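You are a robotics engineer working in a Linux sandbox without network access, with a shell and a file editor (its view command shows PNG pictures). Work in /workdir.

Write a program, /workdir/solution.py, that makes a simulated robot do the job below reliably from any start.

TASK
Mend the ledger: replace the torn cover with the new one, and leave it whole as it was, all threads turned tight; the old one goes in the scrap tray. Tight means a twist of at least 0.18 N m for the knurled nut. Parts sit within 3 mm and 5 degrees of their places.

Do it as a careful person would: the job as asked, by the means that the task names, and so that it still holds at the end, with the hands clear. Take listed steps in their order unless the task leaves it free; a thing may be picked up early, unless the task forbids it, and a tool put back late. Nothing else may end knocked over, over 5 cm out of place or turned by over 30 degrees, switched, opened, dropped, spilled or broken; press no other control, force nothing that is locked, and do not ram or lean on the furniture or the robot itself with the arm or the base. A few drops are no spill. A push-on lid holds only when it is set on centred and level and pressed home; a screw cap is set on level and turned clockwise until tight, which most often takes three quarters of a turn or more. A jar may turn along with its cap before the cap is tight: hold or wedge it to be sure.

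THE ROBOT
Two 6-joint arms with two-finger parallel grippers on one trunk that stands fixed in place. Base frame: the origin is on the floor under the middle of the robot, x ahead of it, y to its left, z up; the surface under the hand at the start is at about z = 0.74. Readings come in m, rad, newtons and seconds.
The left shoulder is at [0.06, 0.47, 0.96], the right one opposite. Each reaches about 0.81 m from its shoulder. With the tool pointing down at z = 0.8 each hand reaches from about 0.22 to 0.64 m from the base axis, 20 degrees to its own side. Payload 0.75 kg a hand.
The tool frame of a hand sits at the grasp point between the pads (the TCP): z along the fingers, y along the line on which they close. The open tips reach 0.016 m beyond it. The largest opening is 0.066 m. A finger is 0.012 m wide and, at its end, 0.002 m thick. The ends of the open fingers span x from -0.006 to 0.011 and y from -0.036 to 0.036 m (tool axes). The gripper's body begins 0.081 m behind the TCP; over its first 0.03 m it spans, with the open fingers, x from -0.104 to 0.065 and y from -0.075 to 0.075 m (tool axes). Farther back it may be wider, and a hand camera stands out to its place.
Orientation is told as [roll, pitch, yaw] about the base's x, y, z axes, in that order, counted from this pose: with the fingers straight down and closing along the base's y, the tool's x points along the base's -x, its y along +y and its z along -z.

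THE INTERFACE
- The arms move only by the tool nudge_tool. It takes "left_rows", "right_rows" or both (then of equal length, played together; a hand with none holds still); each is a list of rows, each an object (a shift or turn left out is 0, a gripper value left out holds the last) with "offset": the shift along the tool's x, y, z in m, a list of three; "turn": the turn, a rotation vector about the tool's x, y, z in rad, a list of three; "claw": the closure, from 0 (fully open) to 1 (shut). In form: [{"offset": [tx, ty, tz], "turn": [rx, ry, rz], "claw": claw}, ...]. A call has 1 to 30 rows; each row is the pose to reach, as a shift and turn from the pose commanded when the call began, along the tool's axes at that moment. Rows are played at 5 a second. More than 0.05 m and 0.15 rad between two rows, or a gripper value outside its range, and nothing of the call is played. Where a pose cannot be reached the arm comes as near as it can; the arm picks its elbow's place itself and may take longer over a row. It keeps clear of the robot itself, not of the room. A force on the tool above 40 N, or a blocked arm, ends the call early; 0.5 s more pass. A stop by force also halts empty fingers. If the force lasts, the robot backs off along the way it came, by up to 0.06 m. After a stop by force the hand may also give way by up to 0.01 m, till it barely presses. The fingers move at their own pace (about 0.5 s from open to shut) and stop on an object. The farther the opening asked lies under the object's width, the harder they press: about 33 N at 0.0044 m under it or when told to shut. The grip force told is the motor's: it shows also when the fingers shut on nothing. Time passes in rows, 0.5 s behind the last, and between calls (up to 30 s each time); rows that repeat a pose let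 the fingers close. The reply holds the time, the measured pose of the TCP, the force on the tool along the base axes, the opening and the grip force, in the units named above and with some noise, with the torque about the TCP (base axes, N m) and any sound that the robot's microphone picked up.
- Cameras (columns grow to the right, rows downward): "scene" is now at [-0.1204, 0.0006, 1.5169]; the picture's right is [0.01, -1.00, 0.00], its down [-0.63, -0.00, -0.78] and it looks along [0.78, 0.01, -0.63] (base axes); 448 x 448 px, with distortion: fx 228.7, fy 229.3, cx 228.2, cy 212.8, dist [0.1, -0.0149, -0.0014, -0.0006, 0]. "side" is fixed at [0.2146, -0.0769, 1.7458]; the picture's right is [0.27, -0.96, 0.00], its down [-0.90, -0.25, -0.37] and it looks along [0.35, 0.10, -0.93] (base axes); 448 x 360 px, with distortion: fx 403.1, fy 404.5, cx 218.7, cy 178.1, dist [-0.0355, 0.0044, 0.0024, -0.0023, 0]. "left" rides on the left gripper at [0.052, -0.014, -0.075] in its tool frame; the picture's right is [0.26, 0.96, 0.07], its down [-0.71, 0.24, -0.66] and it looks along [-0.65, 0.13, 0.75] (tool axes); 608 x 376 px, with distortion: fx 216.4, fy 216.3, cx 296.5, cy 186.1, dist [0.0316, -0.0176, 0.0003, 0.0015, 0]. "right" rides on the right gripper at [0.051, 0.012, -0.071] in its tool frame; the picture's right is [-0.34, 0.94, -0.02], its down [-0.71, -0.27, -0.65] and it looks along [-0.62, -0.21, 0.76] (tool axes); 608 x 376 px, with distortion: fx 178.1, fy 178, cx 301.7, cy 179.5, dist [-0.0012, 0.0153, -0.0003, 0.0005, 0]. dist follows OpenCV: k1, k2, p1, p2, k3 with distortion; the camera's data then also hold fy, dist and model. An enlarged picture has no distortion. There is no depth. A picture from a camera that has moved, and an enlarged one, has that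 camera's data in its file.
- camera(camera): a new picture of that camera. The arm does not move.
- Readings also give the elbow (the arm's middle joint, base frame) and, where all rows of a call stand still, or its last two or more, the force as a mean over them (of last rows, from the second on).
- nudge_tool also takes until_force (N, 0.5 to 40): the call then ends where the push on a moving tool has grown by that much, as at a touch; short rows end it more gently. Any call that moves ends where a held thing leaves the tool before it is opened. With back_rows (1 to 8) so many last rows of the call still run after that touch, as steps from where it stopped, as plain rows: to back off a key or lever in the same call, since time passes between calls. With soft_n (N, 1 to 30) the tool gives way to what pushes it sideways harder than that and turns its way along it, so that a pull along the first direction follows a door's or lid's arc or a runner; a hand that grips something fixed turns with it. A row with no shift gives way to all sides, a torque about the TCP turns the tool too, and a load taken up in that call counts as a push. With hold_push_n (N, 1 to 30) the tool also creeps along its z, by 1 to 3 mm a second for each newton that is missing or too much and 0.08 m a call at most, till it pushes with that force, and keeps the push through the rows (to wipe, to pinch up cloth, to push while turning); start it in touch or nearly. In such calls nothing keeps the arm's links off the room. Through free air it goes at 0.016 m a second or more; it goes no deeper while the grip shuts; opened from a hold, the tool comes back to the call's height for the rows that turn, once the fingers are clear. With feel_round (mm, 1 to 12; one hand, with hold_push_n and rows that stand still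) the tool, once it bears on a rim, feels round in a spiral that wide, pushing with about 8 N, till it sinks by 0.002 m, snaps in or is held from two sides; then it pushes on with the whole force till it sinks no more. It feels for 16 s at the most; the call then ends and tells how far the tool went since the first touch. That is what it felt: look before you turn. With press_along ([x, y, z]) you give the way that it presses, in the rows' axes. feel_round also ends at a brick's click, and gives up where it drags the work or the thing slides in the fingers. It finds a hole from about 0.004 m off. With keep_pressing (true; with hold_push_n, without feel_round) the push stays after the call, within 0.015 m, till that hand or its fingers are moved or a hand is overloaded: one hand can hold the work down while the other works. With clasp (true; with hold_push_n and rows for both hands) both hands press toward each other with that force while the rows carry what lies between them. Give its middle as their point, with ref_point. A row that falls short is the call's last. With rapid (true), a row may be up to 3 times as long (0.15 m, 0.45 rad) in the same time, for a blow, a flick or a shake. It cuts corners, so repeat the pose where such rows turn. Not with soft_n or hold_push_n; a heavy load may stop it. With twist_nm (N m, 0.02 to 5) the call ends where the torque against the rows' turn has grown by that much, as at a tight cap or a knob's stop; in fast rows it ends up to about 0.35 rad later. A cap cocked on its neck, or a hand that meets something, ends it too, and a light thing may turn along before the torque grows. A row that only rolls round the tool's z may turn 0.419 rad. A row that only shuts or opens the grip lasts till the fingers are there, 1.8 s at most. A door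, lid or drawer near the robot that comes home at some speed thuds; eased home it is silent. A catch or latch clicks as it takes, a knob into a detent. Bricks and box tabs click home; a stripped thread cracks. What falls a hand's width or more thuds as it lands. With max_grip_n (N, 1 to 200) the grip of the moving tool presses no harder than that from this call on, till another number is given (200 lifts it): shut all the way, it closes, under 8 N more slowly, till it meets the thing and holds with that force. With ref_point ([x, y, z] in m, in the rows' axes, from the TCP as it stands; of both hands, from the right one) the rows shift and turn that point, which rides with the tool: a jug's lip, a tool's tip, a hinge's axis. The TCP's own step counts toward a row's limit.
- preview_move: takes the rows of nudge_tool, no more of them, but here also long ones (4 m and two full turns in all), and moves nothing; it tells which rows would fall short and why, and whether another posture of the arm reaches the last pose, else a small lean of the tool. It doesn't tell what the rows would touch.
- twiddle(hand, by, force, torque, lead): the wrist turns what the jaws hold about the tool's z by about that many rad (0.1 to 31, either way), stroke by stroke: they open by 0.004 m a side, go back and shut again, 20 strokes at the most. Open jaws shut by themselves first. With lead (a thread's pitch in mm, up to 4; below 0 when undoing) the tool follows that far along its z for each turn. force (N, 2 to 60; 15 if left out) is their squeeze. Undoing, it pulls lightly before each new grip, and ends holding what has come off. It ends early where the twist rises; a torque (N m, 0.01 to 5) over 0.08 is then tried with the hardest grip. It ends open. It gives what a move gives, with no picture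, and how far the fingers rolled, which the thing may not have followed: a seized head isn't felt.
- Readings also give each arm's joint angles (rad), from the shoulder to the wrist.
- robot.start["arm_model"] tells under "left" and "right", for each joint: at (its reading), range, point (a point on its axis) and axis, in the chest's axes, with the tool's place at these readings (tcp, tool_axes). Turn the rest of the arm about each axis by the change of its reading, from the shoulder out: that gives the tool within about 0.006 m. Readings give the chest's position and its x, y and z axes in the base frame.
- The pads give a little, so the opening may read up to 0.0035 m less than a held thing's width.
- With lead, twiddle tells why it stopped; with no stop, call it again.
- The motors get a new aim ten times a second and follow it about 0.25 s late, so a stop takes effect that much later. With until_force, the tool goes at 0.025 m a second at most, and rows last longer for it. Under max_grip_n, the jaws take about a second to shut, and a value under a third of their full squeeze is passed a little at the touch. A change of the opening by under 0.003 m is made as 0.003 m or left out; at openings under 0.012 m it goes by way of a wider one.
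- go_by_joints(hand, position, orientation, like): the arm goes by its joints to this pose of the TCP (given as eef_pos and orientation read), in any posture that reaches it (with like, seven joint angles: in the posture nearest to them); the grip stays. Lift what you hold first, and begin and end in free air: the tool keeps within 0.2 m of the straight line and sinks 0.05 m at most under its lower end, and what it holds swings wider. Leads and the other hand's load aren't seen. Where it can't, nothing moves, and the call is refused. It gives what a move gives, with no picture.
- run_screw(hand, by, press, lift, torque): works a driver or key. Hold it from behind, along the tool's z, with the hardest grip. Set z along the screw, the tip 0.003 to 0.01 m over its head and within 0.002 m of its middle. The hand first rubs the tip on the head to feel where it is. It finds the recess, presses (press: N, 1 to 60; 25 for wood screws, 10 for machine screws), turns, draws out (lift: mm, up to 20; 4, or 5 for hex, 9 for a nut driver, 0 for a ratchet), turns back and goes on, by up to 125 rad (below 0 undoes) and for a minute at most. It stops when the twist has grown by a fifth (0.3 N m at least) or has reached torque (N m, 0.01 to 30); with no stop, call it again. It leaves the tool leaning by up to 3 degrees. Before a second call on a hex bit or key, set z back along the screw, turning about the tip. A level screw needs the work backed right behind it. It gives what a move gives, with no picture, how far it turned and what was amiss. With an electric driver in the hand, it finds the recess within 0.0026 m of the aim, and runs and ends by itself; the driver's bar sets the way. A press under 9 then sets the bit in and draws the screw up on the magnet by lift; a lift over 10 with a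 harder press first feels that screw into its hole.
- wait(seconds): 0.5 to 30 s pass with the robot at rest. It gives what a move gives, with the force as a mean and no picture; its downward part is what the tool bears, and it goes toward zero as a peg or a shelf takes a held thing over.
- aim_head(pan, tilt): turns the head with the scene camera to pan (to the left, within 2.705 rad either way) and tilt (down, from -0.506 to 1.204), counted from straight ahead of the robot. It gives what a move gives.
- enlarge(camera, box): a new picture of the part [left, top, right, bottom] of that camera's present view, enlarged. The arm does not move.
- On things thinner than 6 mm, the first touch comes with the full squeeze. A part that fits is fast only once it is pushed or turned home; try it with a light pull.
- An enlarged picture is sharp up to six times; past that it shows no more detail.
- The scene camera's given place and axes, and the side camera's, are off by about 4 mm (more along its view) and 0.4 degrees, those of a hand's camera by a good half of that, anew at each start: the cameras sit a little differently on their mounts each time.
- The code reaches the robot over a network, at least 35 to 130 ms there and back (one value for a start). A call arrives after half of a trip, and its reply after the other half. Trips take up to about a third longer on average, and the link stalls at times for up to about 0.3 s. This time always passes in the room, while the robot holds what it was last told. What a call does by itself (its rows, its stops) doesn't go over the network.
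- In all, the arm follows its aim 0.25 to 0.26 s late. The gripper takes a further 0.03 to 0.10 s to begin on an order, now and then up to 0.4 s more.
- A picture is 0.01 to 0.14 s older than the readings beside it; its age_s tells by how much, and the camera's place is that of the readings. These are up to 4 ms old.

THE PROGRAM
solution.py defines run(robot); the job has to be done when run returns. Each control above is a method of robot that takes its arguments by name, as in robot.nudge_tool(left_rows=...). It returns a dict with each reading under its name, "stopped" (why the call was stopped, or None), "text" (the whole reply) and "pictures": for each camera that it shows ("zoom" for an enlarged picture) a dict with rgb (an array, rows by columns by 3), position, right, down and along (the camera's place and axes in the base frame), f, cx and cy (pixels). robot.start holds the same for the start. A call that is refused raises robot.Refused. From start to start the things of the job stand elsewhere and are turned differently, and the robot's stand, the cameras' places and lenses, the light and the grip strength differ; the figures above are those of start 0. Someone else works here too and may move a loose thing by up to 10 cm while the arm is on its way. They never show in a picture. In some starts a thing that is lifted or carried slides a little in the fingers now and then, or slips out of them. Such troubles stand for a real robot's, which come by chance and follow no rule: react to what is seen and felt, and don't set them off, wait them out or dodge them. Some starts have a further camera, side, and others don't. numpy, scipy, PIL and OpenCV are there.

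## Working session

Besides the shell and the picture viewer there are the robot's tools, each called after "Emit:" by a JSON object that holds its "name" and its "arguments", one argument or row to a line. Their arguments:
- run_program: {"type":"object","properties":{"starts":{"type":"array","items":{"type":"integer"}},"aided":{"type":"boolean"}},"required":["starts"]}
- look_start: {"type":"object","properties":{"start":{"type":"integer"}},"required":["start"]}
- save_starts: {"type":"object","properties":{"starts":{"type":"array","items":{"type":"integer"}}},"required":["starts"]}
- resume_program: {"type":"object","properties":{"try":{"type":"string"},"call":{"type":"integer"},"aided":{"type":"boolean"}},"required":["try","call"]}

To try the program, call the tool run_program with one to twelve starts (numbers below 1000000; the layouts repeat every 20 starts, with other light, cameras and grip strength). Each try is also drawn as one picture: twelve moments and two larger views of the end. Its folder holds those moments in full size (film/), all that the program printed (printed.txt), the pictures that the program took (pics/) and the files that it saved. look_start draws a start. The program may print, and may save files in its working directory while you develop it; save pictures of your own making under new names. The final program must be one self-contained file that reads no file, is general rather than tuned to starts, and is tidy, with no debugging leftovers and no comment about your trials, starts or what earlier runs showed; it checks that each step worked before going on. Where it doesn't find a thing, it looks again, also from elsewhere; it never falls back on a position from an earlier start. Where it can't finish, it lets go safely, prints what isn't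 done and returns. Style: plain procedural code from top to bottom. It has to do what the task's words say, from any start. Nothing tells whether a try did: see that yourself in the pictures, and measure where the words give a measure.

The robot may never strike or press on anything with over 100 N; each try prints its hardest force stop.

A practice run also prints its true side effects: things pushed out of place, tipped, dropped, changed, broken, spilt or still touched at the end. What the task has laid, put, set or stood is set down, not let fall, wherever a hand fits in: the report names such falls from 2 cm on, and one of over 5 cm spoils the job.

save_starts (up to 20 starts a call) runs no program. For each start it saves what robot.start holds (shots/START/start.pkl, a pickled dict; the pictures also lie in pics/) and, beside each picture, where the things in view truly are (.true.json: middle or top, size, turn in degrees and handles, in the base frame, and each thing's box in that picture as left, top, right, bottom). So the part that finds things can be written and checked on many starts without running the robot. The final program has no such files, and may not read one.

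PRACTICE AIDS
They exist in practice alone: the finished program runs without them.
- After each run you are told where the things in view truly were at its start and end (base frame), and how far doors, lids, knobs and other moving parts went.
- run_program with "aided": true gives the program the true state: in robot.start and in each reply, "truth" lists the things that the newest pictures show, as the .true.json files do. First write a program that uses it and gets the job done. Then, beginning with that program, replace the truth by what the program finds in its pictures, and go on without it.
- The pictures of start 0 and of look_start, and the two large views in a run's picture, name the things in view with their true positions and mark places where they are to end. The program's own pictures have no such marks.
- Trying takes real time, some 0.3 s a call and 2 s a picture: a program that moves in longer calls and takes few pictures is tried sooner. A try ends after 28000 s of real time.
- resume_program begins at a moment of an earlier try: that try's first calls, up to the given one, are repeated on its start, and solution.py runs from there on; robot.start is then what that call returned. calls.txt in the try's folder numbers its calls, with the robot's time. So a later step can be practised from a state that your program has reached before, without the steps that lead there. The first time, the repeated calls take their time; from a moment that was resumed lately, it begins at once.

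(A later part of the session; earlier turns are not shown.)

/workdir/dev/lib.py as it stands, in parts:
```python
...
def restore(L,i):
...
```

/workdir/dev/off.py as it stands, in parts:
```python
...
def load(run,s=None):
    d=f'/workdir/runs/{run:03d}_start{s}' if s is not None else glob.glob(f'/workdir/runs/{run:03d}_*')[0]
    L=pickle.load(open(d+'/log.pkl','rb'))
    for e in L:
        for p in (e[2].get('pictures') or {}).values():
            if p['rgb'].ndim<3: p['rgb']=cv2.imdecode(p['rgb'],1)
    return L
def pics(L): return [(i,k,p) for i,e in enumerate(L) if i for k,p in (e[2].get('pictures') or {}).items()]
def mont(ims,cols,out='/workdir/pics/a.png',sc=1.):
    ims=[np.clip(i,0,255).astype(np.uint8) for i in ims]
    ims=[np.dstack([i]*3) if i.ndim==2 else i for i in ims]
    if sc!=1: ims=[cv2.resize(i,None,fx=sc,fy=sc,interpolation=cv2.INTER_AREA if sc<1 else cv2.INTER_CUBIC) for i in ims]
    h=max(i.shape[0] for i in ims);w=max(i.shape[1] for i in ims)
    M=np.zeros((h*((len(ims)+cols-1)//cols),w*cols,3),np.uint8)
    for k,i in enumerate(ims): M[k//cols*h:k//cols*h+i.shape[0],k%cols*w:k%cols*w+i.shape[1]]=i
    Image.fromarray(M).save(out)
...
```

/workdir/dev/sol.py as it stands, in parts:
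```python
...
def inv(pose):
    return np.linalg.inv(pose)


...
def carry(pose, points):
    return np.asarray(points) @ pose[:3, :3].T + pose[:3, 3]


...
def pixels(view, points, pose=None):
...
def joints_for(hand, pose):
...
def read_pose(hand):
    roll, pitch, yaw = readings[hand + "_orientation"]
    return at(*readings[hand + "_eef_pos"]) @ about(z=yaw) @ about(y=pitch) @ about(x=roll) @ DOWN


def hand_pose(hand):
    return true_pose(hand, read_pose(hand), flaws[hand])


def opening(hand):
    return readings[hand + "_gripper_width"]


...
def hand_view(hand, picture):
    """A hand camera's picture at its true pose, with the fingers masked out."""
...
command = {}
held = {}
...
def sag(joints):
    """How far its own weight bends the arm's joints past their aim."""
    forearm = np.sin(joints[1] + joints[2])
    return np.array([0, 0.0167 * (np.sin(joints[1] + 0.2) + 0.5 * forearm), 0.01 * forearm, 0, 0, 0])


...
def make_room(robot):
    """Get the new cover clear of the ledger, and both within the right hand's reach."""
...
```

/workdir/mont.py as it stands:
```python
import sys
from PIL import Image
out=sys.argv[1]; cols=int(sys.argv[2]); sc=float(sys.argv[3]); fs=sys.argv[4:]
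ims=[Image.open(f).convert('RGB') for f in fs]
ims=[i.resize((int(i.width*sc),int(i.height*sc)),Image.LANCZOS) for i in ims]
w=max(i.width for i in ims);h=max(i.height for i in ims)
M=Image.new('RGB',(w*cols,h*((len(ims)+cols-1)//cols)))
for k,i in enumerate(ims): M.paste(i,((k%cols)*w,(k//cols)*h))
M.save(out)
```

Emit:
{"name": "run_program", "arguments": {
  "starts": [5,0,2],
  "aided": true
}}

```text
start 5: the program ran to its end; ended at 135 s after 118 calls; force stops 0; side effects: none; picture: runs/023_start5/film.png
truly, at the start (base frame, m): back board middle [0.462, -0.11, 0.765], turned -84.0 degrees; page section middle [0.462, -0.111, 0.744], turned -84.0 degrees; page section middle [0.462, -0.111, 0.754], turned -84.0 degrees; page section middle [0.462, -0.111, 0.763], turned -84.0 degrees; new cover middle [0.495, -0.151, 0.74], turned -89.0 degrees; knurled nut middle [0.405, -0.181, 0.794], turned 179.0 degrees; knurled nut middle [0.532, -0.168, 0.792], turned -84.0 degrees; torn cover middle [0.462, -0.11, 0.776], turned -84.0 degrees; scrap tray top [0.462, 0.22, 0.736], turned -72.0 degrees; scrap tray middle [0.462, 0.22, 0.75], turned -72.0 degrees
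truly, at the end (base frame, m): back board middle [0.466, -0.078, 0.761], turned -82.0 degrees; page section middle [0.466, -0.08, 0.74], turned -82.0 degrees; page section middle [0.466, -0.08, 0.75], turned -82.0 degrees; page section middle [0.466, -0.08, 0.759], turned -82.0 degrees; new cover middle [0.492, -0.253, 0.74], turned -86.0 degrees; knurled nut middle [0.412, -0.152, 0.79], turned -179.0 degrees; knurled nut middle [0.538, -0.133, 0.788], turned -82.0 degrees; torn cover middle [0.466, -0.078, 0.772], turned -82.0 degrees; scrap tray top [0.462, 0.22, 0.736], turned -72.0 degrees; guide card middle [0.356, 0.624, 0.786], turned -84.0 degrees; guide card middle [0.352, 0.661, 0.786], turned -84.0 degrees; guide card middle [0.348, 0.698, 0.786], turned -84.0 degrees; partition middle [0.673, -0.598, 0.813], turned -84.0 degrees; guide card middle [0.345, 0.734, 0.786], turned -84.0 degrees; partition middle [0.717, -0.594, 0.813], turned -84.0 degrees; guide card middle [0.341, 0.771, 0.786], turned -84.0 degrees
Trouble('the right hand was stopped: stopped in row 8 (right hand): the held thing left the tool; the commanded pose is now the measured one')

start 0: the program ran to its end; ended at 312 s after 190 calls; force stops 0; side effects: ar nut1 is still touched; picture: runs/023_start0/film.png
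truly, at the start (base frame, m): back board middle [0.547, -0.125, 0.772], turned -79.0 degrees; page section middle [0.547, -0.127, 0.751], turned -79.0 degrees; page section middle [0.547, -0.127, 0.76], turned -79.0 degrees; page section middle [0.547, -0.126, 0.77], turned -79.0 degrees; new cover middle [0.577, -0.276, 0.748], turned -85.0 degrees; knurled nut middle [0.495, -0.201, 0.801], turned -79.0 degrees; knurled nut middle [0.623, -0.177, 0.802], turned -144.0 degrees; torn cover middle [0.547, -0.125, 0.783], turned -79.0 degrees; scrap tray top [0.544, 0.266, 0.743], turned -95.0 degrees
truly, at the end (base frame, m): back board middle [0.528, -0.148, 0.769], turned -90.0 degrees; page section middle [0.528, -0.149, 0.749], turned -90.0 degrees; page section middle [0.528, -0.149, 0.758], turned -90.0 degrees; page section middle [0.528, -0.149, 0.768], turned -90.0 degrees; new cover middle [0.583, -0.343, 0.748], turned -85.0 degrees; knurled nut middle [0.449, -0.505, 0.748], turned -175.0 degrees; knurled nut middle [0.593, -0.214, 0.803], turned -54.0 degrees; torn cover middle [0.528, -0.148, 0.781], turned -91.0 degrees; scrap tray top [0.544, 0.266, 0.743], turned -95.0 degrees; guide card middle [0.465, 0.54, 0.795], turned -90.0 degrees; guide card middle [0.465, 0.577, 0.795], turned -90.0 degrees; guide card middle [0.465, 0.615, 0.795], turned -90.0 degrees; guide card middle [0.465, 0.652, 0.795], turned -90.0 degrees; leaflet middle [0.893, -0.041, 0.879], turned -90.0 degrees; guide card middle [0.465, 0.69, 0.795], turned -90.0 degrees; guide stand middle [0.465, 0.654, 0.753], turned -90.0 degrees
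Trouble('the right hand was stopped: stopped in row 8 (right hand): the held thing left the tool; the commanded pose is now the measured one')

start 2: the program ran to its end; ended at 322 s after 197 calls; force stops 0; side effects: ar nut1 is still touched; picture: runs/023_start2/film.png
truly, at the start (base frame, m): back board middle [0.519, -0.246, 0.779], turned -79.0 degrees; page section middle [0.519, -0.248, 0.759], turned -79.0 degrees; page section middle [0.519, -0.248, 0.769], turned -79.0 degrees; new cover middle [0.616, -0.31, 0.755], turned -102.0 degrees; knurled nut middle [0.469, -0.321, 0.806], turned -79.0 degrees; knurled nut middle [0.593, -0.297, 0.807], turned 30.0 degrees; torn cover middle [0.519, -0.246, 0.79], turned -79.0 degrees; scrap tray top [0.484, 0.165, 0.751], turned -66.0 degrees; scrap tray middle [0.484, 0.165, 0.765], turned -66.0 degrees; grooved shelf middle [0.45, -0.675, 0.767], turned -102.0 degrees; partition middle [0.626, -0.646, 0.831], turned -89.0 degrees; partition middle [0.673, -0.645, 0.831], turned -89.0 degrees
truly, at the end (base frame, m): back board middle [0.518, -0.256, 0.775], turned -85.0 degrees; page section middle [0.519, -0.257, 0.755], turned -85.0 degrees; page section middle [0.519, -0.257, 0.765], turned -85.0 degrees; page section middle [0.519, -0.257, 0.774], turned -85.0 degrees; new cover middle [0.551, -0.443, 0.755], turned -78.0 degrees; knurled nut middle [0.417, -0.108, 0.754], turned -63.0 degrees; knurled nut middle [0.587, -0.314, 0.808], turned 64.0 degrees; torn cover middle [0.519, -0.255, 0.786], turned -85.0 degrees; scrap tray top [0.484, 0.165, 0.751], turned -66.0 degrees; guide card middle [0.405, 0.602, 0.796], turned -89.0 degrees; guide card middle [0.404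, 0.636, 0.796], turned -89.0 degrees; guide card middle [0.403, 0.669, 0.796], turned -89.0 degrees; guide card middle [0.403, 0.702, 0.796], turned -89.0 degrees; partition middle [0.626, -0.646, 0.831], turned -89.0 degrees; partition middle [0.673, -0.645, 0.831], turned -89.0 degrees; guide card middle [0.402, 0.736, 0.796], turned -89.0 degrees
Trouble('the right hand was stopped: stopped in row 5 (right hand): the held thing left the tool; the commanded pose is now the measured one')
```

```bash
cd /workdir/runs; for s in 5 0 2; do echo == $s; grep -E 'STEP|STOP|END' 023_start$s/dbg.txt | cut -c1-110; tail -3 023_start$s/dbg.txt | grep TROU | sed 's/.*measured one//'; done; cd ../dev; python v.py 23 5 72 120; python v.py 23 0 183 190;  python v.py 23 2 192 197
```

```text
== 5
1 t1 STEP ready_right
41 t38 STEP ready_left
80 t75 STEP make_room
88 t80 STEP shift_ledger [ 466. -142.] 6
108 t108 STEP fetch_new_cover (0.0, 0.0)
117 t129 STEP lay_aside right
118 t129 STOP row 8 (right hand): the held thing left the tool.
118 t135 END real 117 cpu 25
 make_room>fetch_new_cover>lay_aside>move_over>glide
== 0
1 t1 STEP ready_right
41 t40 STEP ready_left
80 t79 STEP make_room
88 t85 STEP fetch_new_cover (0.0, 0.0)
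97 t105 STEP lay_aside right
111 t122 STEP shift_ledger [ 507. -202.] -4
132 t153 STEP take_nut_off 0
157 t226 STEP lay_aside right
162 t237 STEP take_nut_off 1
190 t310 STOP row 8 (right hand): the held thing left the tool.
190 t312 END real 281 cpu 32
 take_nut_off>unscrew>roll
== 2
1 t1 STEP ready_right
41 t41 STEP ready_left
80 t81 STEP make_room
102 t97 STEP fetch_new_cover (-0.025, 0.15)
112 t116 STEP lay_aside right
126 t133 STEP take_nut_off 0
154 t210 STEP lay_aside right
159 t220 STEP take_nut_off 1
197 t319 STOP row 5 (right hand): the held thing left the tool.
197 t322 END real 266 cpu 27
 take_nut_off>unscrew>roll
72 calibrate>travel l [358.5 243.4 974.4] F [ 9 -6  2] Mz -0.15 w 66.0 
    72 TRUE back [ 462 -110  765  -84    0] new  [ 495 -151  740  -89    0] knur [ 405 -181  794    0    0] knur [ 532 -168  792    0    0] torn [ 462 -110  776  -84    0] scra [462 220 736 -72   0]
75 calibrate>travel l [467.7 261.5 920.4] F [-11   5  -1] Mz 0.11 w 66.0 
78 calibrate>travel l [373.3 131.5 916.7] F [ 6 -7  1] Mz -0.11 w 66.0 
81 park>travel l [ 282.4  517.  1040.4] F [6 0 3] Mz 0.1 w 66.0 
82 park>travel r [ 282.9 -516.3 1040.7] F [6 0 2] Mz 0.11 w 66.0 
89 take_cover>set_opening r [ 282.9 -516.4 1040.8] F [0 0 0] Mz -0.03 w 47.1 
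90 move_over>travel r [ 467.8 -178.9  871.1] F [-9 -7  0] Mz 0.11 w 47.1 
91 move_over>glide r [ 469.9 -177.8  865.1] F [-10  -9   0] Mz 0.03 w 47.1 
94 take_cover>glide r [ 467.7 -180.7  796.9] F [1 2 3] Mz -0.02 w 47.1 
95 grip>set_opening r [ 466.6 -181.   796.1] F [-5 -3  0] Mz 0.01 w 33.5 
96 shift_ledger>glide r [ 466.3 -179.2  800.9] F [-12 -10  -6] Mz 0.05 w 33.5 
    96 TRUE back [ 462 -110  767  -84    3] knur [ 405 -180  799    0    3] knur [ 532 -167  796    0    3]
97 shift_ledger>glide r [ 464.9 -139.8  800.5] F [-14 -15  -6] Mz 0.14 w 33.5 
    97 TRUE back [460 -71 765 -84   3] knur [ 403 -140  798    0    3] knur [ 530 -128  796    0    3] torn [460 -70 777 -84   3]
98 shift_ledger>glide r [ 465.2 -142.3  796.2] F [9 8 1] Mz -0.23 w 33.5 
    98 TRUE back [461 -72 765 -84   0] knur [ 403 -143  794    0    0] knur [ 531 -130  792    0    0] torn [461 -72 776 -84   0]
99 let_go>set_opening r [ 465.4 -142.4  796.3] F [ 0  0 -1] Mz 0.06 w 46.5 
100 park>travel l [ 282.3  516.9 1040.2] F [6 0 3] Mz 0.12 w 66.0 
101 withdraw>glide r [ 465.8 -142.7  855.2] F [ 1  1 -6] Mz -0.08 w 46.5 
102 park>travel r [ 283.6 -517.2 1040.8] F [7 0 2] Mz -0.11 w 46.5 
109 take_cover>set_opening r [ 283.4 -517.2 1040.8] F [-2  2 -2] Mz -0.07 w 46.5 
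110 move_over>travel r [ 496.2 -222.5  870.8] F [-12  -7   0] Mz 0.03 w 46.5 
111 move_over>glide r [ 497.8 -221.5  829. ] F [2 0 2] Mz 0.11 w 46.5 
114 take_cover>glide r [ 494.9 -222.8  760.1] F [-4 -4  4] Mz 0.04 w 46.5 
115 settle>creep r [ 495.8 -219.8  759.9] F [-4 -1  3] Mz -0.03 w 46.5 
116 grip>set_opening r [ 495.7 -220.1  759.7] F [-1  0  0] Mz -0.01 w 33.5 
117 fetch_new_cover>glide r [ 492.9 -304.4  793.1] F [12 11 -7] Mz -0.71 w 33.5 
    117 TRUE back [471 -82 766 -79   2] new  [ 494 -238  759  -90   13] knur [ 422 -158  798    0    2] knur [ 547 -134  791    0    2] torn [472 -82 777 -79   2]
118 move_over>glide r [ 493.6 -335.7  840.2] F [-8 -4  0] Mz -0.01 w 0.0 STOP
    118 TRUE back [466 -78 761 -82   0] new  [ 492 -253  740  -86    0] knur [ 412 -152  790    0    0] knur [ 538 -133  788    0    0] torn [466 -78 772 -82   0]
183 unscrew>roll r [ 568.3 -202.6  805.2] F [-13  -6   0] Mz 0.09 w 44.3 
    183 TRUE back [ 516 -142  769  -94    0] new  [ 583 -343  748  -85    0] knur [ 449 -505  748    0    0] knur [ 576 -213  802    0    0] torn [ 517 -142  781  -95    0] scra [544 266 743 -95   0]
184 unscrew>roll r [ 569.7 -202.2  806.6] F [-6 -4  0] Mz -0.1 w 26.6 
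185 unscrew>roll r [ 569.4 -202.5  806.1] F [-11  -5   1] Mz 0.11 w 43.6 
186 unscrew>roll r [ 569.1 -202.4  806.4] F [-7 -4  0] Mz -0.11 w 26.6 
187 unscrew>creep r [ 566.3 -203.8  810.6] F [ 8  4 -6] Mz 0.05 w 26.6 
    187 TRUE knur [ 574 -214  807    0    1]
188 unscrew>creep r [ 568.5 -203.2  806. ] F [-8 -4  2] Mz 0.08 w 26.6 
189 unscrew>roll r [ 568.1 -203.   805.2] F [-15  -8   0] Mz 0.13 w 43.6 
190 unscrew>roll r [ 565.1 -196.7  805.2] F [8 5 1] Mz 0.1 w 0.0 STOP
    190 TRUE back [ 528 -148  769  -90    0] knur [ 593 -214  803    0    0] torn [ 528 -148  781  -91    0]
192 unscrew>roll r [ 599.7 -299.6  805.3] F [-1 -1  1] Mz 0.1 w 43.7 
    192 TRUE back [ 520 -247  775  -82    0] new  [ 551 -443  755  -78    0] knur [ 417 -108  754    0    0] knur [ 591 -302  808    0    0] torn [ 519 -246  786  -82    0] scra [484 165 751 -66   0]
193 unscrew>roll r [ 600.9 -300.5  805.5] F [-4 -1  1] Mz -0.07 w 25.6 
194 unscrew>creep r [ 598.5 -301.2  810.3] F [ 3  1 -6] Mz -0.04 w 25.6 
    194 TRUE knur [ 590 -303  813    0    0]
195 unscrew>creep r [ 601.  -300.6  807. ] F [-14  -4   2] Mz 0.11 w 25.7 
196 unscrew>roll r [ 602.8 -300.7  804.3] F [7 2 2] Mz 0.03 w 43.6 
197 unscrew>roll r [ 599.1 -292.6  804.6] F [-11  -4   0] Mz 0.1 w 0.0 STOP
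    197 TRUE back [ 518 -256  775  -85    0] knur [ 587 -314  808    0    0] torn [ 519 -255  786  -85    0]
```

```bash
cd /workdir/dev && cat > vj.py <<'E'
from lib import *
r,s,a,b=map(int,sys.argv[1:5]); L=load(r,s); prev=None
for i in range(a,b+1):
    if 'right_rows' not in L[i][1] and L[i][1].get('hand')!='right': continue
    restore(L,i); q=joints_for('right',read_pose('right')); c=joints_for('right',command['right'])
    print(i,L[i][2]['who'].split('>')[-1][:6],(hand_pose('right')[:3,3]*1e3).round(1),'lead',((c-q+sag(q))*1e3).round().astype(int),'dq',None if prev is None else ((q-prev)[:5]*1e3).round().astype(int),round(opening('right')*1e3,1)); prev=q
E
python vj.py 23 0 163 189; grep -E 'fit nut1|fit ledg' ../runs/023_start0/dbg.txt | cut -c1-120; python v.py 23 0 100 183 xxx
```

```text
163 set_op [ 440.7 -495.8  751.7] lead [ 1  0  0 -2  1  4] dq None 44.3
164 glide [ 440.6 -496.1  855.5] lead [ -1  -9 -14   4  11  -6] dq [   1 -242  -49   -5  286] 44.3
165 travel [ 569.6 -202.2  870.4] lead [ -1  17 -17   2  10   1] dq [  564   611 -1128     3   510] 44.3
166 glide [ 569.6 -200.8  833.2] lead [ -3   3  21   0 -12   5] dq [  0  52  26   7 -62] 44.3
170 glide [ 571.8 -202.   808.1] lead [-1 11 14  2 -7 -1] dq [ -1  31  25  -7 -61] 44.3
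171 creep [ 573.6 -202.1  806.1] lead [ 0 15  0 -4  4  5] dq [  0   3   0  -4 -11] 44.3
172 creep [ 572.2 -202.3  805. ] lead [ 0 13  0  5  5 -4] dq [0 2 0 2 5] 44.3
173 roll [ 571.5 -202.   802.6] lead [0 7 4 2 2 8] dq [ 0  6 -4  3  3] 44.3
174 roll [ 572.4 -202.6  802.9] lead [  1   3   8   2   1 -14] dq [-1  2 -5  0  3] 26.6
175 roll [ 569.3 -201.1  802.2] lead [-3  6  1  2 -1 12] dq [ 5 -3  8  1  2] 43.9
176 roll [ 571.5 -202.1  802.6] lead [  0   3   4   2   5 -15] dq [-3  1 -3  0 -3] 27.0
177 roll [ 569.3 -200.4  802.8] lead [-4  3  4  2 -2 13] dq [4 0 0 0 6] 43.9
178 roll [ 569.9 -202.2  803.2] lead [ -1   4   1   1   1 -12] dq [-4 -2  3  1  0] 27.4
179 roll [ 569.8 -202.   801.9] lead [-1  3 -2  1  6 14] dq [ 0  1  3  0 -5] 44.3
180 roll [ 568.6 -202.5  803.1] lead [ -2   2   0   1  -3 -13] dq [ 0  0 -3  0 11] 27.4
181 roll [ 569.2 -201.9  802.4] lead [-2  3 -4  2  6  6] dq [ 1 -1  4 -1 -9] 44.3
182 roll [ 568.4 -202.6  803.1] lead [-1  4 -6 -1  3 -8] dq [-1 -2  1  3  5] 27.4
183 roll [ 568.3 -202.6  805.2] lead [-1  4  1  0 -7 14] dq [ 0  0 -7  0 10] 44.3
184 roll [ 569.7 -202.2  806.6] lead [-1  5  3  0 -3 -6] dq [-1 -2 -2  0 -3] 26.6
185 roll [ 569.4 -202.5  806.1] lead [ 0  6 -1  0 -1 15] dq [ 0 -1  3  0 -2] 43.6
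186 roll [ 569.1 -202.4  806.4] lead [ -1   7  -1  -1  -3 -15] dq [0 0 0 1 2] 26.6
187 creep [ 566.3 -203.8  810.6] lead [  0 -22  -1   1  -4   2] dq [ 0 -8  1 -1 20] 26.6
188 creep [ 568.5 -203.2  806. ] lead [  0  17 -10   3   3  -1] dq [  0   3  10  -4 -27] 26.6
189 roll [ 568.1 -203.   805.2] lead [ 0 10  0  1 -7 14] dq [  0   7 -10   2  10] 43.6
7 t5   fit ledger+ 0.74/0.62 359 d [-0.4 -0.2  0.4] [-0.4 -0.  -0.1] -> [ 550.2 -179.6  741.4] 10.7 0.0
41 t40   fit ledger+ 0.78/0.75 359 d [0.9 0.6 0.5] [ 0.  0. -0.] -> [ 552.3 -180.   740.5] 10.9 1.8
86 t85   fit ledger+ 0.77/0.67 378 d [-2.5  0.1  2.8] [-0.7  0.4 -0.3] -> [ 551.1 -180.6  739.2] 10.8 1.1
109 t122   fit ledger+ 0.79/0.69 378 d [-0.3 -0.3 -0.3] [0.2 0.1 0.1] -> [ 553.9 -181.8  735.4] 11.6 0.4
116 t134   fit ledger+ 0.68/0.67 89 d [ 0.  -0.2  0.3] [ 0.1 -0.   0.1] -> [ 553.9 -182.   735.9] 11.8 0.1
130 t153   fit ledger+ 0.81/0.70 338 d [-1.   0.6  0.5] [0.4 0.2 0.1] -> [ 505.2 -197.9  735.8] -3.8 0.7
169 t245   fit nut1 0.85/0.86 14 d [ 1.9 -0.2 -0.5] [ 0.  0. -0.] -> [ 572.  -202.5  784.5] -3.8 0.0
    100 TRUE back [ 549 -127  769  -78    0] new  [ 584 -343  748  -85    0] knur [ 499 -205  797    0    0] knur [ 626 -178  798    0    0] torn [ 549 -127  781  -78    0] scra [544 266 743 -95   0]
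    120 TRUE back [ 549 -126  774  -78    3] knur [ 498 -202  806    0    3] knur [ 626 -176  807    0    3] torn [ 549 -125  786  -78    3]
    121 TRUE back [ 519 -142  772  -94    2] knur [ 450 -202  802    0    2] knur [ 580 -211  803    0    2] torn [ 519 -141  784  -94    2]
    122 TRUE back [ 519 -143  769  -94    0] knur [ 449 -204  797    0    0] knur [ 579 -213  798    0    0] torn [ 519 -143  781  -94    0]
    146 TRUE knur [ 449 -204  800    0    0]
    152 TRUE knur [ 449 -204  803    0    0]
    155 TRUE knur [ 448 -205  810    0    1] knur [ 579 -213  798    0    0]
    156 TRUE knur [ 448 -205  836    0    1]
    157 TRUE knur [ 448 -205  839    0    0]
    158 TRUE knur [ 447 -503  766    0    0] knur [ 579 -213  798    0    0]
    159 TRUE knur [ 449 -503  754    0    0]
    160 TRUE knur [ 449 -505  750    0    0]
    178 TRUE knur [ 577 -213  801    0    0]
    183 TRUE back [ 516 -142  769  -94    0]
```

```bash
cd /workdir/dev && python - <<'E'
from lib import *
for s,a,b in((0,172,190),(2,180,197)):
    L=load(23,s)
    for i in range(a,b+1):
        r=L[i][2]; T=[t for t in r.get('truth',[]) if t['name']=='knurled nut' and t['centre'][0]>.55]
        if 'right_eef_pos' in r and (i>b-7 or i%2): print(s,i,r['right_joint angles'][6],r['right_moment'],r['right_gripper_width'],[(t['centre'],t['yaw'],t.get('tilt')) for t in T])
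    print(L[b][2]['text'][-250:])
E
```

```text
0 173 2.84 [-0.05, 0.08, 0.11] 0.0443 [([0.579, -0.213, 0.798], -159.0, 0)]
0 175 2.836 [0.0, -0.13, 0.12] 0.0439 [([0.578, -0.214, 0.799], 169.0, 0)]
0 177 2.836 [-0.11, 0.06, 0.1] 0.0439 [([0.578, -0.213, 0.8], 137.0, 0)]
0 179 2.836 [-0.02, -0.06, 0.11] 0.0443 [([0.577, -0.213, 0.801], 103.0, 0)]
0 181 2.841 [0.09, -0.07, 0.07] 0.0443 [([0.577, -0.213, 0.802], 68.0, 0)]
0 183 2.836 [0.1, -0.07, 0.09] 0.0443 [([0.576, -0.213, 0.802], 32.0, 0)]
0 184 -2.845 [0.06, -0.09, -0.1] 0.0266 [([0.577, -0.213, 0.804], -4.0, 2)]
0 185 2.834 [-0.01, -0.15, 0.11] 0.0436 [([0.577, -0.213, 0.803], -4.0, 0)]
0 186 -2.836 [-0.04, 0.07, -0.11] 0.0266 [([0.577, -0.213, 0.803], -38.0, 0)]
0 187 -2.836 [0.0, 0.03, 0.05] 0.0266 [([0.574, -0.214, 0.807], -38.0, 1)]
0 188 -2.831 [0.09, 0.13, 0.08] 0.0266 [([0.576, -0.214, 0.803], -38.0, 0)]
0 189 2.834 [0.06, -0.1, 0.13] 0.0436 [([0.576, -0.214, 0.803], -38.0, 0)]
0 190 0.522 [-0.16, 0.12, 0.1] 0.0 [([0.593, -0.214, 0.803], -54.0, 0)]
3, -3.491]
chest position: [0.0001, -0.0001, 0.96]
chest axes: [[1.0, 0.0, 0.0], [0.0, 1.0, 0.0], [0.0, 0.0, 1.0]]
head pan, tilt: [-0.002, 0.899]
stopped in row 8 (right hand): the held thing left the tool; the commanded pose is now the measured one
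2 181 -2.836 [-0.03, 0.13, -0.12] 0.026 [([0.588, -0.301, 0.808], -146.0, 0)]
2 183 -2.834 [0.04, 0.07, -0.12] 0.0264 [([0.589, -0.301, 0.808], 180.0, 0)]
2 185 -2.838 [0.0, -0.15, -0.08] 0.0261 [([0.588, -0.301, 0.808], 144.0, 0)]
2 187 -2.833 [0.01, 0.12, 0.0] 0.0261 [([0.588, -0.301, 0.808], 144.0, 1)]
2 189 -2.84 [-0.08, 0.04, -0.09] 0.0257 [([0.591, -0.302, 0.808], 110.0, 1)]
2 191 -2.834 [0.01, 0.07, 0.05] 0.0257 [([0.592, -0.301, 0.811], 109.0, 1)]
2 192 2.836 [0.02, 0.06, 0.1] 0.0437 [([0.591, -0.302, 0.808], 108.0, 0)]
2 193 -2.847 [-0.12, 0.09, -0.07] 0.0256 [([0.592, -0.302, 0.808], 73.0, 1)]
2 194 -2.85 [0.07, -0.09, -0.04] 0.0256 [([0.59, -0.303, 0.813], 73.0, 0)]
2 195 -2.841 [0.02, 0.05, 0.11] 0.0257 [([0.592, -0.302, 0.809], 73.0, 1)]
2 196 2.84 [0.05, 0.1, 0.03] 0.0436 [([0.592, -0.302, 0.808], 73.0, 0)]
2 197 1.648 [0.04, -0.15, 0.1] 0.0 [([0.587, -0.314, 0.808], 64.0, 0)]
6, -4.712]
chest position: [-0.0001, -0.0001, 0.9599]
chest axes: [[1.0, 0.0, 0.0], [0.0, 1.0, 0.0], [0.0, 0.0, 1.0]]
head pan, tilt: [0.3, 0.901]
stopped in row 5 (right hand): the held thing left the tool; the commanded pose is now the measured one
```

```bash
cd /workdir/dev && python - <<'E'
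from lib import *
ims=[]
for s,ii in((0,(186,189,190)),(2,(193,196,197))):
    L=load(23,s)
    for i in ii:
        restore(L,i); p=L[i][2]['pictures']; v=hand_view('right',p['right']); c=pixels(v,carry(hand_pose('right'),[(0,0,.005)]))[0].astype(int)
        im=cv2.resize(p['right']['rgb'][c[1]-70:c[1]+70,c[0]-85:c[0]+85],None,fx=3,fy=3,interpolation=cv2.INTER_CUBIC)
        for z in(0,.004,.016):
            q=(pixels(v,carry(hand_pose('right'),[(0,0,z)]))[0]-c+(85.5,70.5))*3; cv2.circle(im,tuple(q.astype(int)),3,(0,255,255),-1)
        ims.append(im)
print(p.keys())
mont(ims,3)
E
```

```text
Traceback (most recent call last):
  File "<stdin>", line 6, in <module>
KeyError: 'right'
```

View /workdir/pics/a.png

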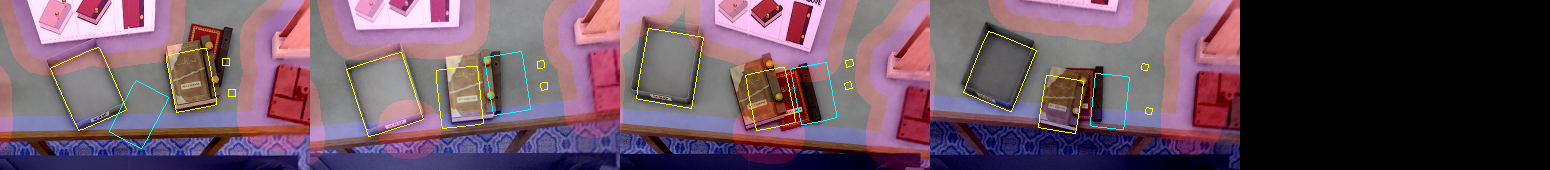

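```bash
cd /workdir/runs && ls 023_start0/film 023_start0/fits 023_start2/fits | tr '\n' ' '; python -c "
from PIL import Image
a=Image.open('023_start0/film.png'); print(a.size)"; cd ../dev; python - <<'E'
from lib import *
L=load(22,7)
ims=[]
for i,k,p in pics(L):
    if k=='zoom' and len(ims)<4: ims.append(p['rgb'])
L=load(23,0); ims.append(L[169][2]['pictures']['zoom']['rgb']); ims.append(L[168][2]['pictures']['right']['rgb'])
mont(ims,3,sc=.8)
E
```

```text
023_start0/film: 00_0s.png 01_22s.png 02_39s.png 03_59s.png 04_84s.png 05_99s.png 06_122s.png 07_145s.png 08_173s.png 09_220s.png 10_259s.png 11_312s.png  023_start0/fits: 0007_ledger.jpg 0008_new.jpg 0041_ledger.jpg 0047_tray.jpg 0086_ledger.jpg 0087_new.jpg 0088_tray.jpg 0093_new.jpg 0109_ledger.jpg 0110_new.jpg 0111_tray.jpg 0116_ledger.jpg 0130_ledger.jpg 0131_new.jpg 0132_tray.jpg 0138_nut0.jpg 0169_nut1.jpg  023_start2/fits: 0007_ledger.jpg 0008_new.jpg 0041_ledger.jpg 0047_tray.jpg 0086_ledger.jpg 0087_new.jpg 0088_tray.jpg 0089_tray.jpg 0090_tray.jpg 0095_tray.jpg 0096_tray.jpg 0097_tray.jpg 0102_tray.jpg 0107_new.jpg 0124_ledger.jpg 0125_new.jpg 0126_tray.jpg 0132_nut0.jpg 0166_nut1.jpg (1280, 1000)
```

View /workdir/pics/a.png

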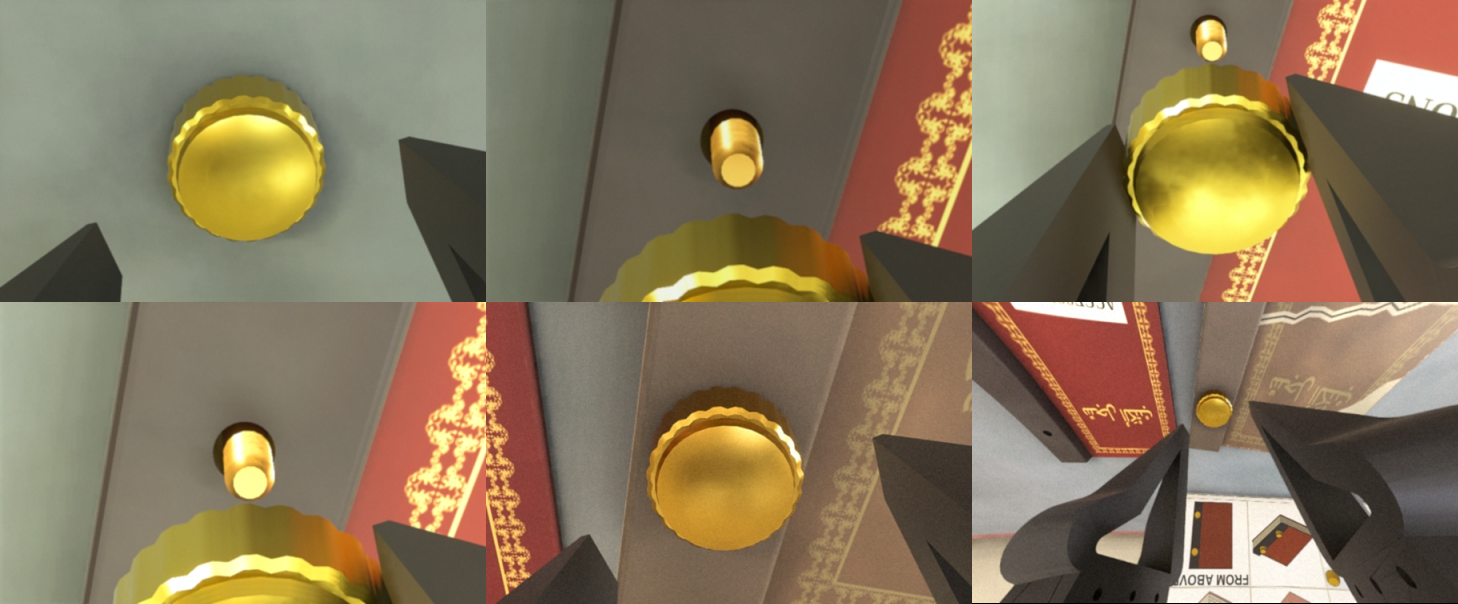

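```bash
cd /workdir/dev && python - <<'E'
from lib import *
def back(L,i,pts):
    restore(L,i); v=hand_view('right',L[i][2]['pictures']['zoom']); C=inv(hand_pose('right'))@v['pose']; w=opening('right')
    for M,tag in((C,'cal'),(v['mount'],'raw')):
        o=[]
        for u,vv,side in pts:
            d=M[:3,:3]@np.r_[(np.array([u,vv])/.8-v['middle'])/v['focal'],1]
            p=M[:3,3]+d*(.016-M[2,3])/d[2]; o.append((p[:2]*1e3).round(1))
        print(tag,w,*o)
L=load(22,7); Z=[i for i,k,p in pics(L) if k=='zoom']
back(L,Z[0],[(401,138,1),(405,197,1),(95,224,-1),(121,274,-1)])
back(L,Z[2],[(1288-972,75,1),(1114-972,124,-1)])
restore(L,Z[3]); print(held['right'][1][:3,3]*1e3)
L=load(23,0); back(L,169,[(874-486,436-301,1),(884-486,490-301,1),(586-486,536-301,-1),(612-486,590-301,-1)])
E
```

```text
cal 0.0445 [ 8.2 22.9] [-1.1 22.3] [  7.8 -22.6] [ -1.7 -22.4]
raw 0.0445 [ 9.  22.1] [-0.3 21.5] [  8.7 -23.3] [ -0.8 -23.1]
cal 0.0262 [ 8.4 13.7] [  8.2 -13.1]
raw 0.0262 [ 9.2 12.9] [  9.  -13.8]
[-1.0206 -0.1601 19.4394]
cal 0.0443 [ 8.  22.5] [-0.8 22.4] [  7.5 -22.8] [ -3.4 -23.8]
raw 0.0443 [ 7.8 20.2] [-1.4 20. ] [  7.3 -27. ] [ -4. -28.]
```

```bash
cd /workdir/runs
grep -E 'tray|cal left' -h 023_start2/dbg.txt 023_start0/dbg.txt | cut -c1-150; python ../mont.py ../pics/a.png 3 1 023_start2/fits/0047_tray.jpg 023_start2/fits/0088_tray.jpg 023_start2/fits/0126_tray.jpg
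```

```text
47 t46   fit tray 0.95/0.94 172 d [0.3 0.4 0. ] [ 0.  0. -0.] -> [489.8 168.1 736.2] -156.2 0.0
80 t81 cal left [0.96 0.97 0.91 0.96 0.92 0.9  0.91 0.95 0.91 0.91 0.87] [0.08 0.07 0.09 0.08 0.13 0.13 0.14 0.1  0.1  0.17 0.22] 
80 t81 cal left [0.99 0.97 0.9  0.96 0.92 0.89 0.9  0.96 0.87 0.93 0.86] [0.08 0.06 0.1  0.09 0.13 0.12 0.13 0.09 0.08 0.17 0.23] 
88 t86   fit tray 0.54/0.50 173 d [ 1.8 -0.7  0. ] [ 0.  0. -0.] -> [488.5 168.7 736.2] -156.3 0.0
89 t86   fit tray 0.54/0.50 173 d [-1.8  0.6  0. ] [ 0.  0. -0.] -> [488.5 168.6 736.2] 23.7 0.0
90 t86   fit tray 0.40/0.21 113 d [1.9 0.2 0. ] [ 0.   0.  -0.2] -> [791.7 159.5 736.2] -175.4 0.0
95 t93   fit tray 0.55/0.50 145 d [2.5 1.5 0. ] [0.  0.  0.1] -> [491.8 167.2 736.2] -156.2 0.0
96 t93   fit tray 0.54/0.50 145 d [-2.5 -1.5  0. ] [0.  0.  0.1] -> [491.8 167.2 736.2] 23.8 0.0
97 t93   fit tray 0.48/0.33 113 d [ 0.8 -0.4  0. ] [ 0.   0.  -0.2] -> [794.9 161.5 736.2] 5.7 0.0
102 t97   fit tray 0.61/0.47 175 d [ 1.1 -0.4  0. ] [0.  0.  0.1] -> [486.7 167.6 736.2] -156.2 0.0
126 t133   fit tray 0.60/0.47 175 d [ 1.1 -0.4  0. ] [0.  0.  0.1] -> [486.7 167.6 736.2] -156.2 0.0
47 t47   fit tray 0.93/0.92 208 d [0.2 0.1 0. ] [ 0.  0. -0.] -> [534.3 277.8 735.6] -5.0 0.0
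80 t79 cal left [0.91 0.86 0.81 0.97 0.98 0.82 0.87 0.96 0.92 0.77 0.95] [0.11 0.13 0.21 0.15 0.1  0.2  0.14 0.13 0.14 0.23 0.14] 
80 t79 cal left [0.98 0.99 0.91 0.99 1.   0.88 0.9  0.97 0.91 0.91 0.93] [0.18 0.12 0.11 0.2  0.08 0.19 0.12 0.13 0.16 0.19 0.2 ] 
88 t85   fit tray 0.74/0.60 207 d [ 0.  -1.5  0. ] [0.  0.  0.1] -> [534.2 276.8 735.6] -4.9 0.0
111 t122   fit tray 0.74/0.59 207 d [ 0.1 -1.5  0. ] [0.  0.  0.1] -> [534.2 276.8 735.6] -4.9 0.0
132 t153   fit tray 0.74/0.60 207 d [ 0.  -1.5  0. ] [0. 0. 0.] -> [534.2 276.8 735.6] -4.9 0.0
```

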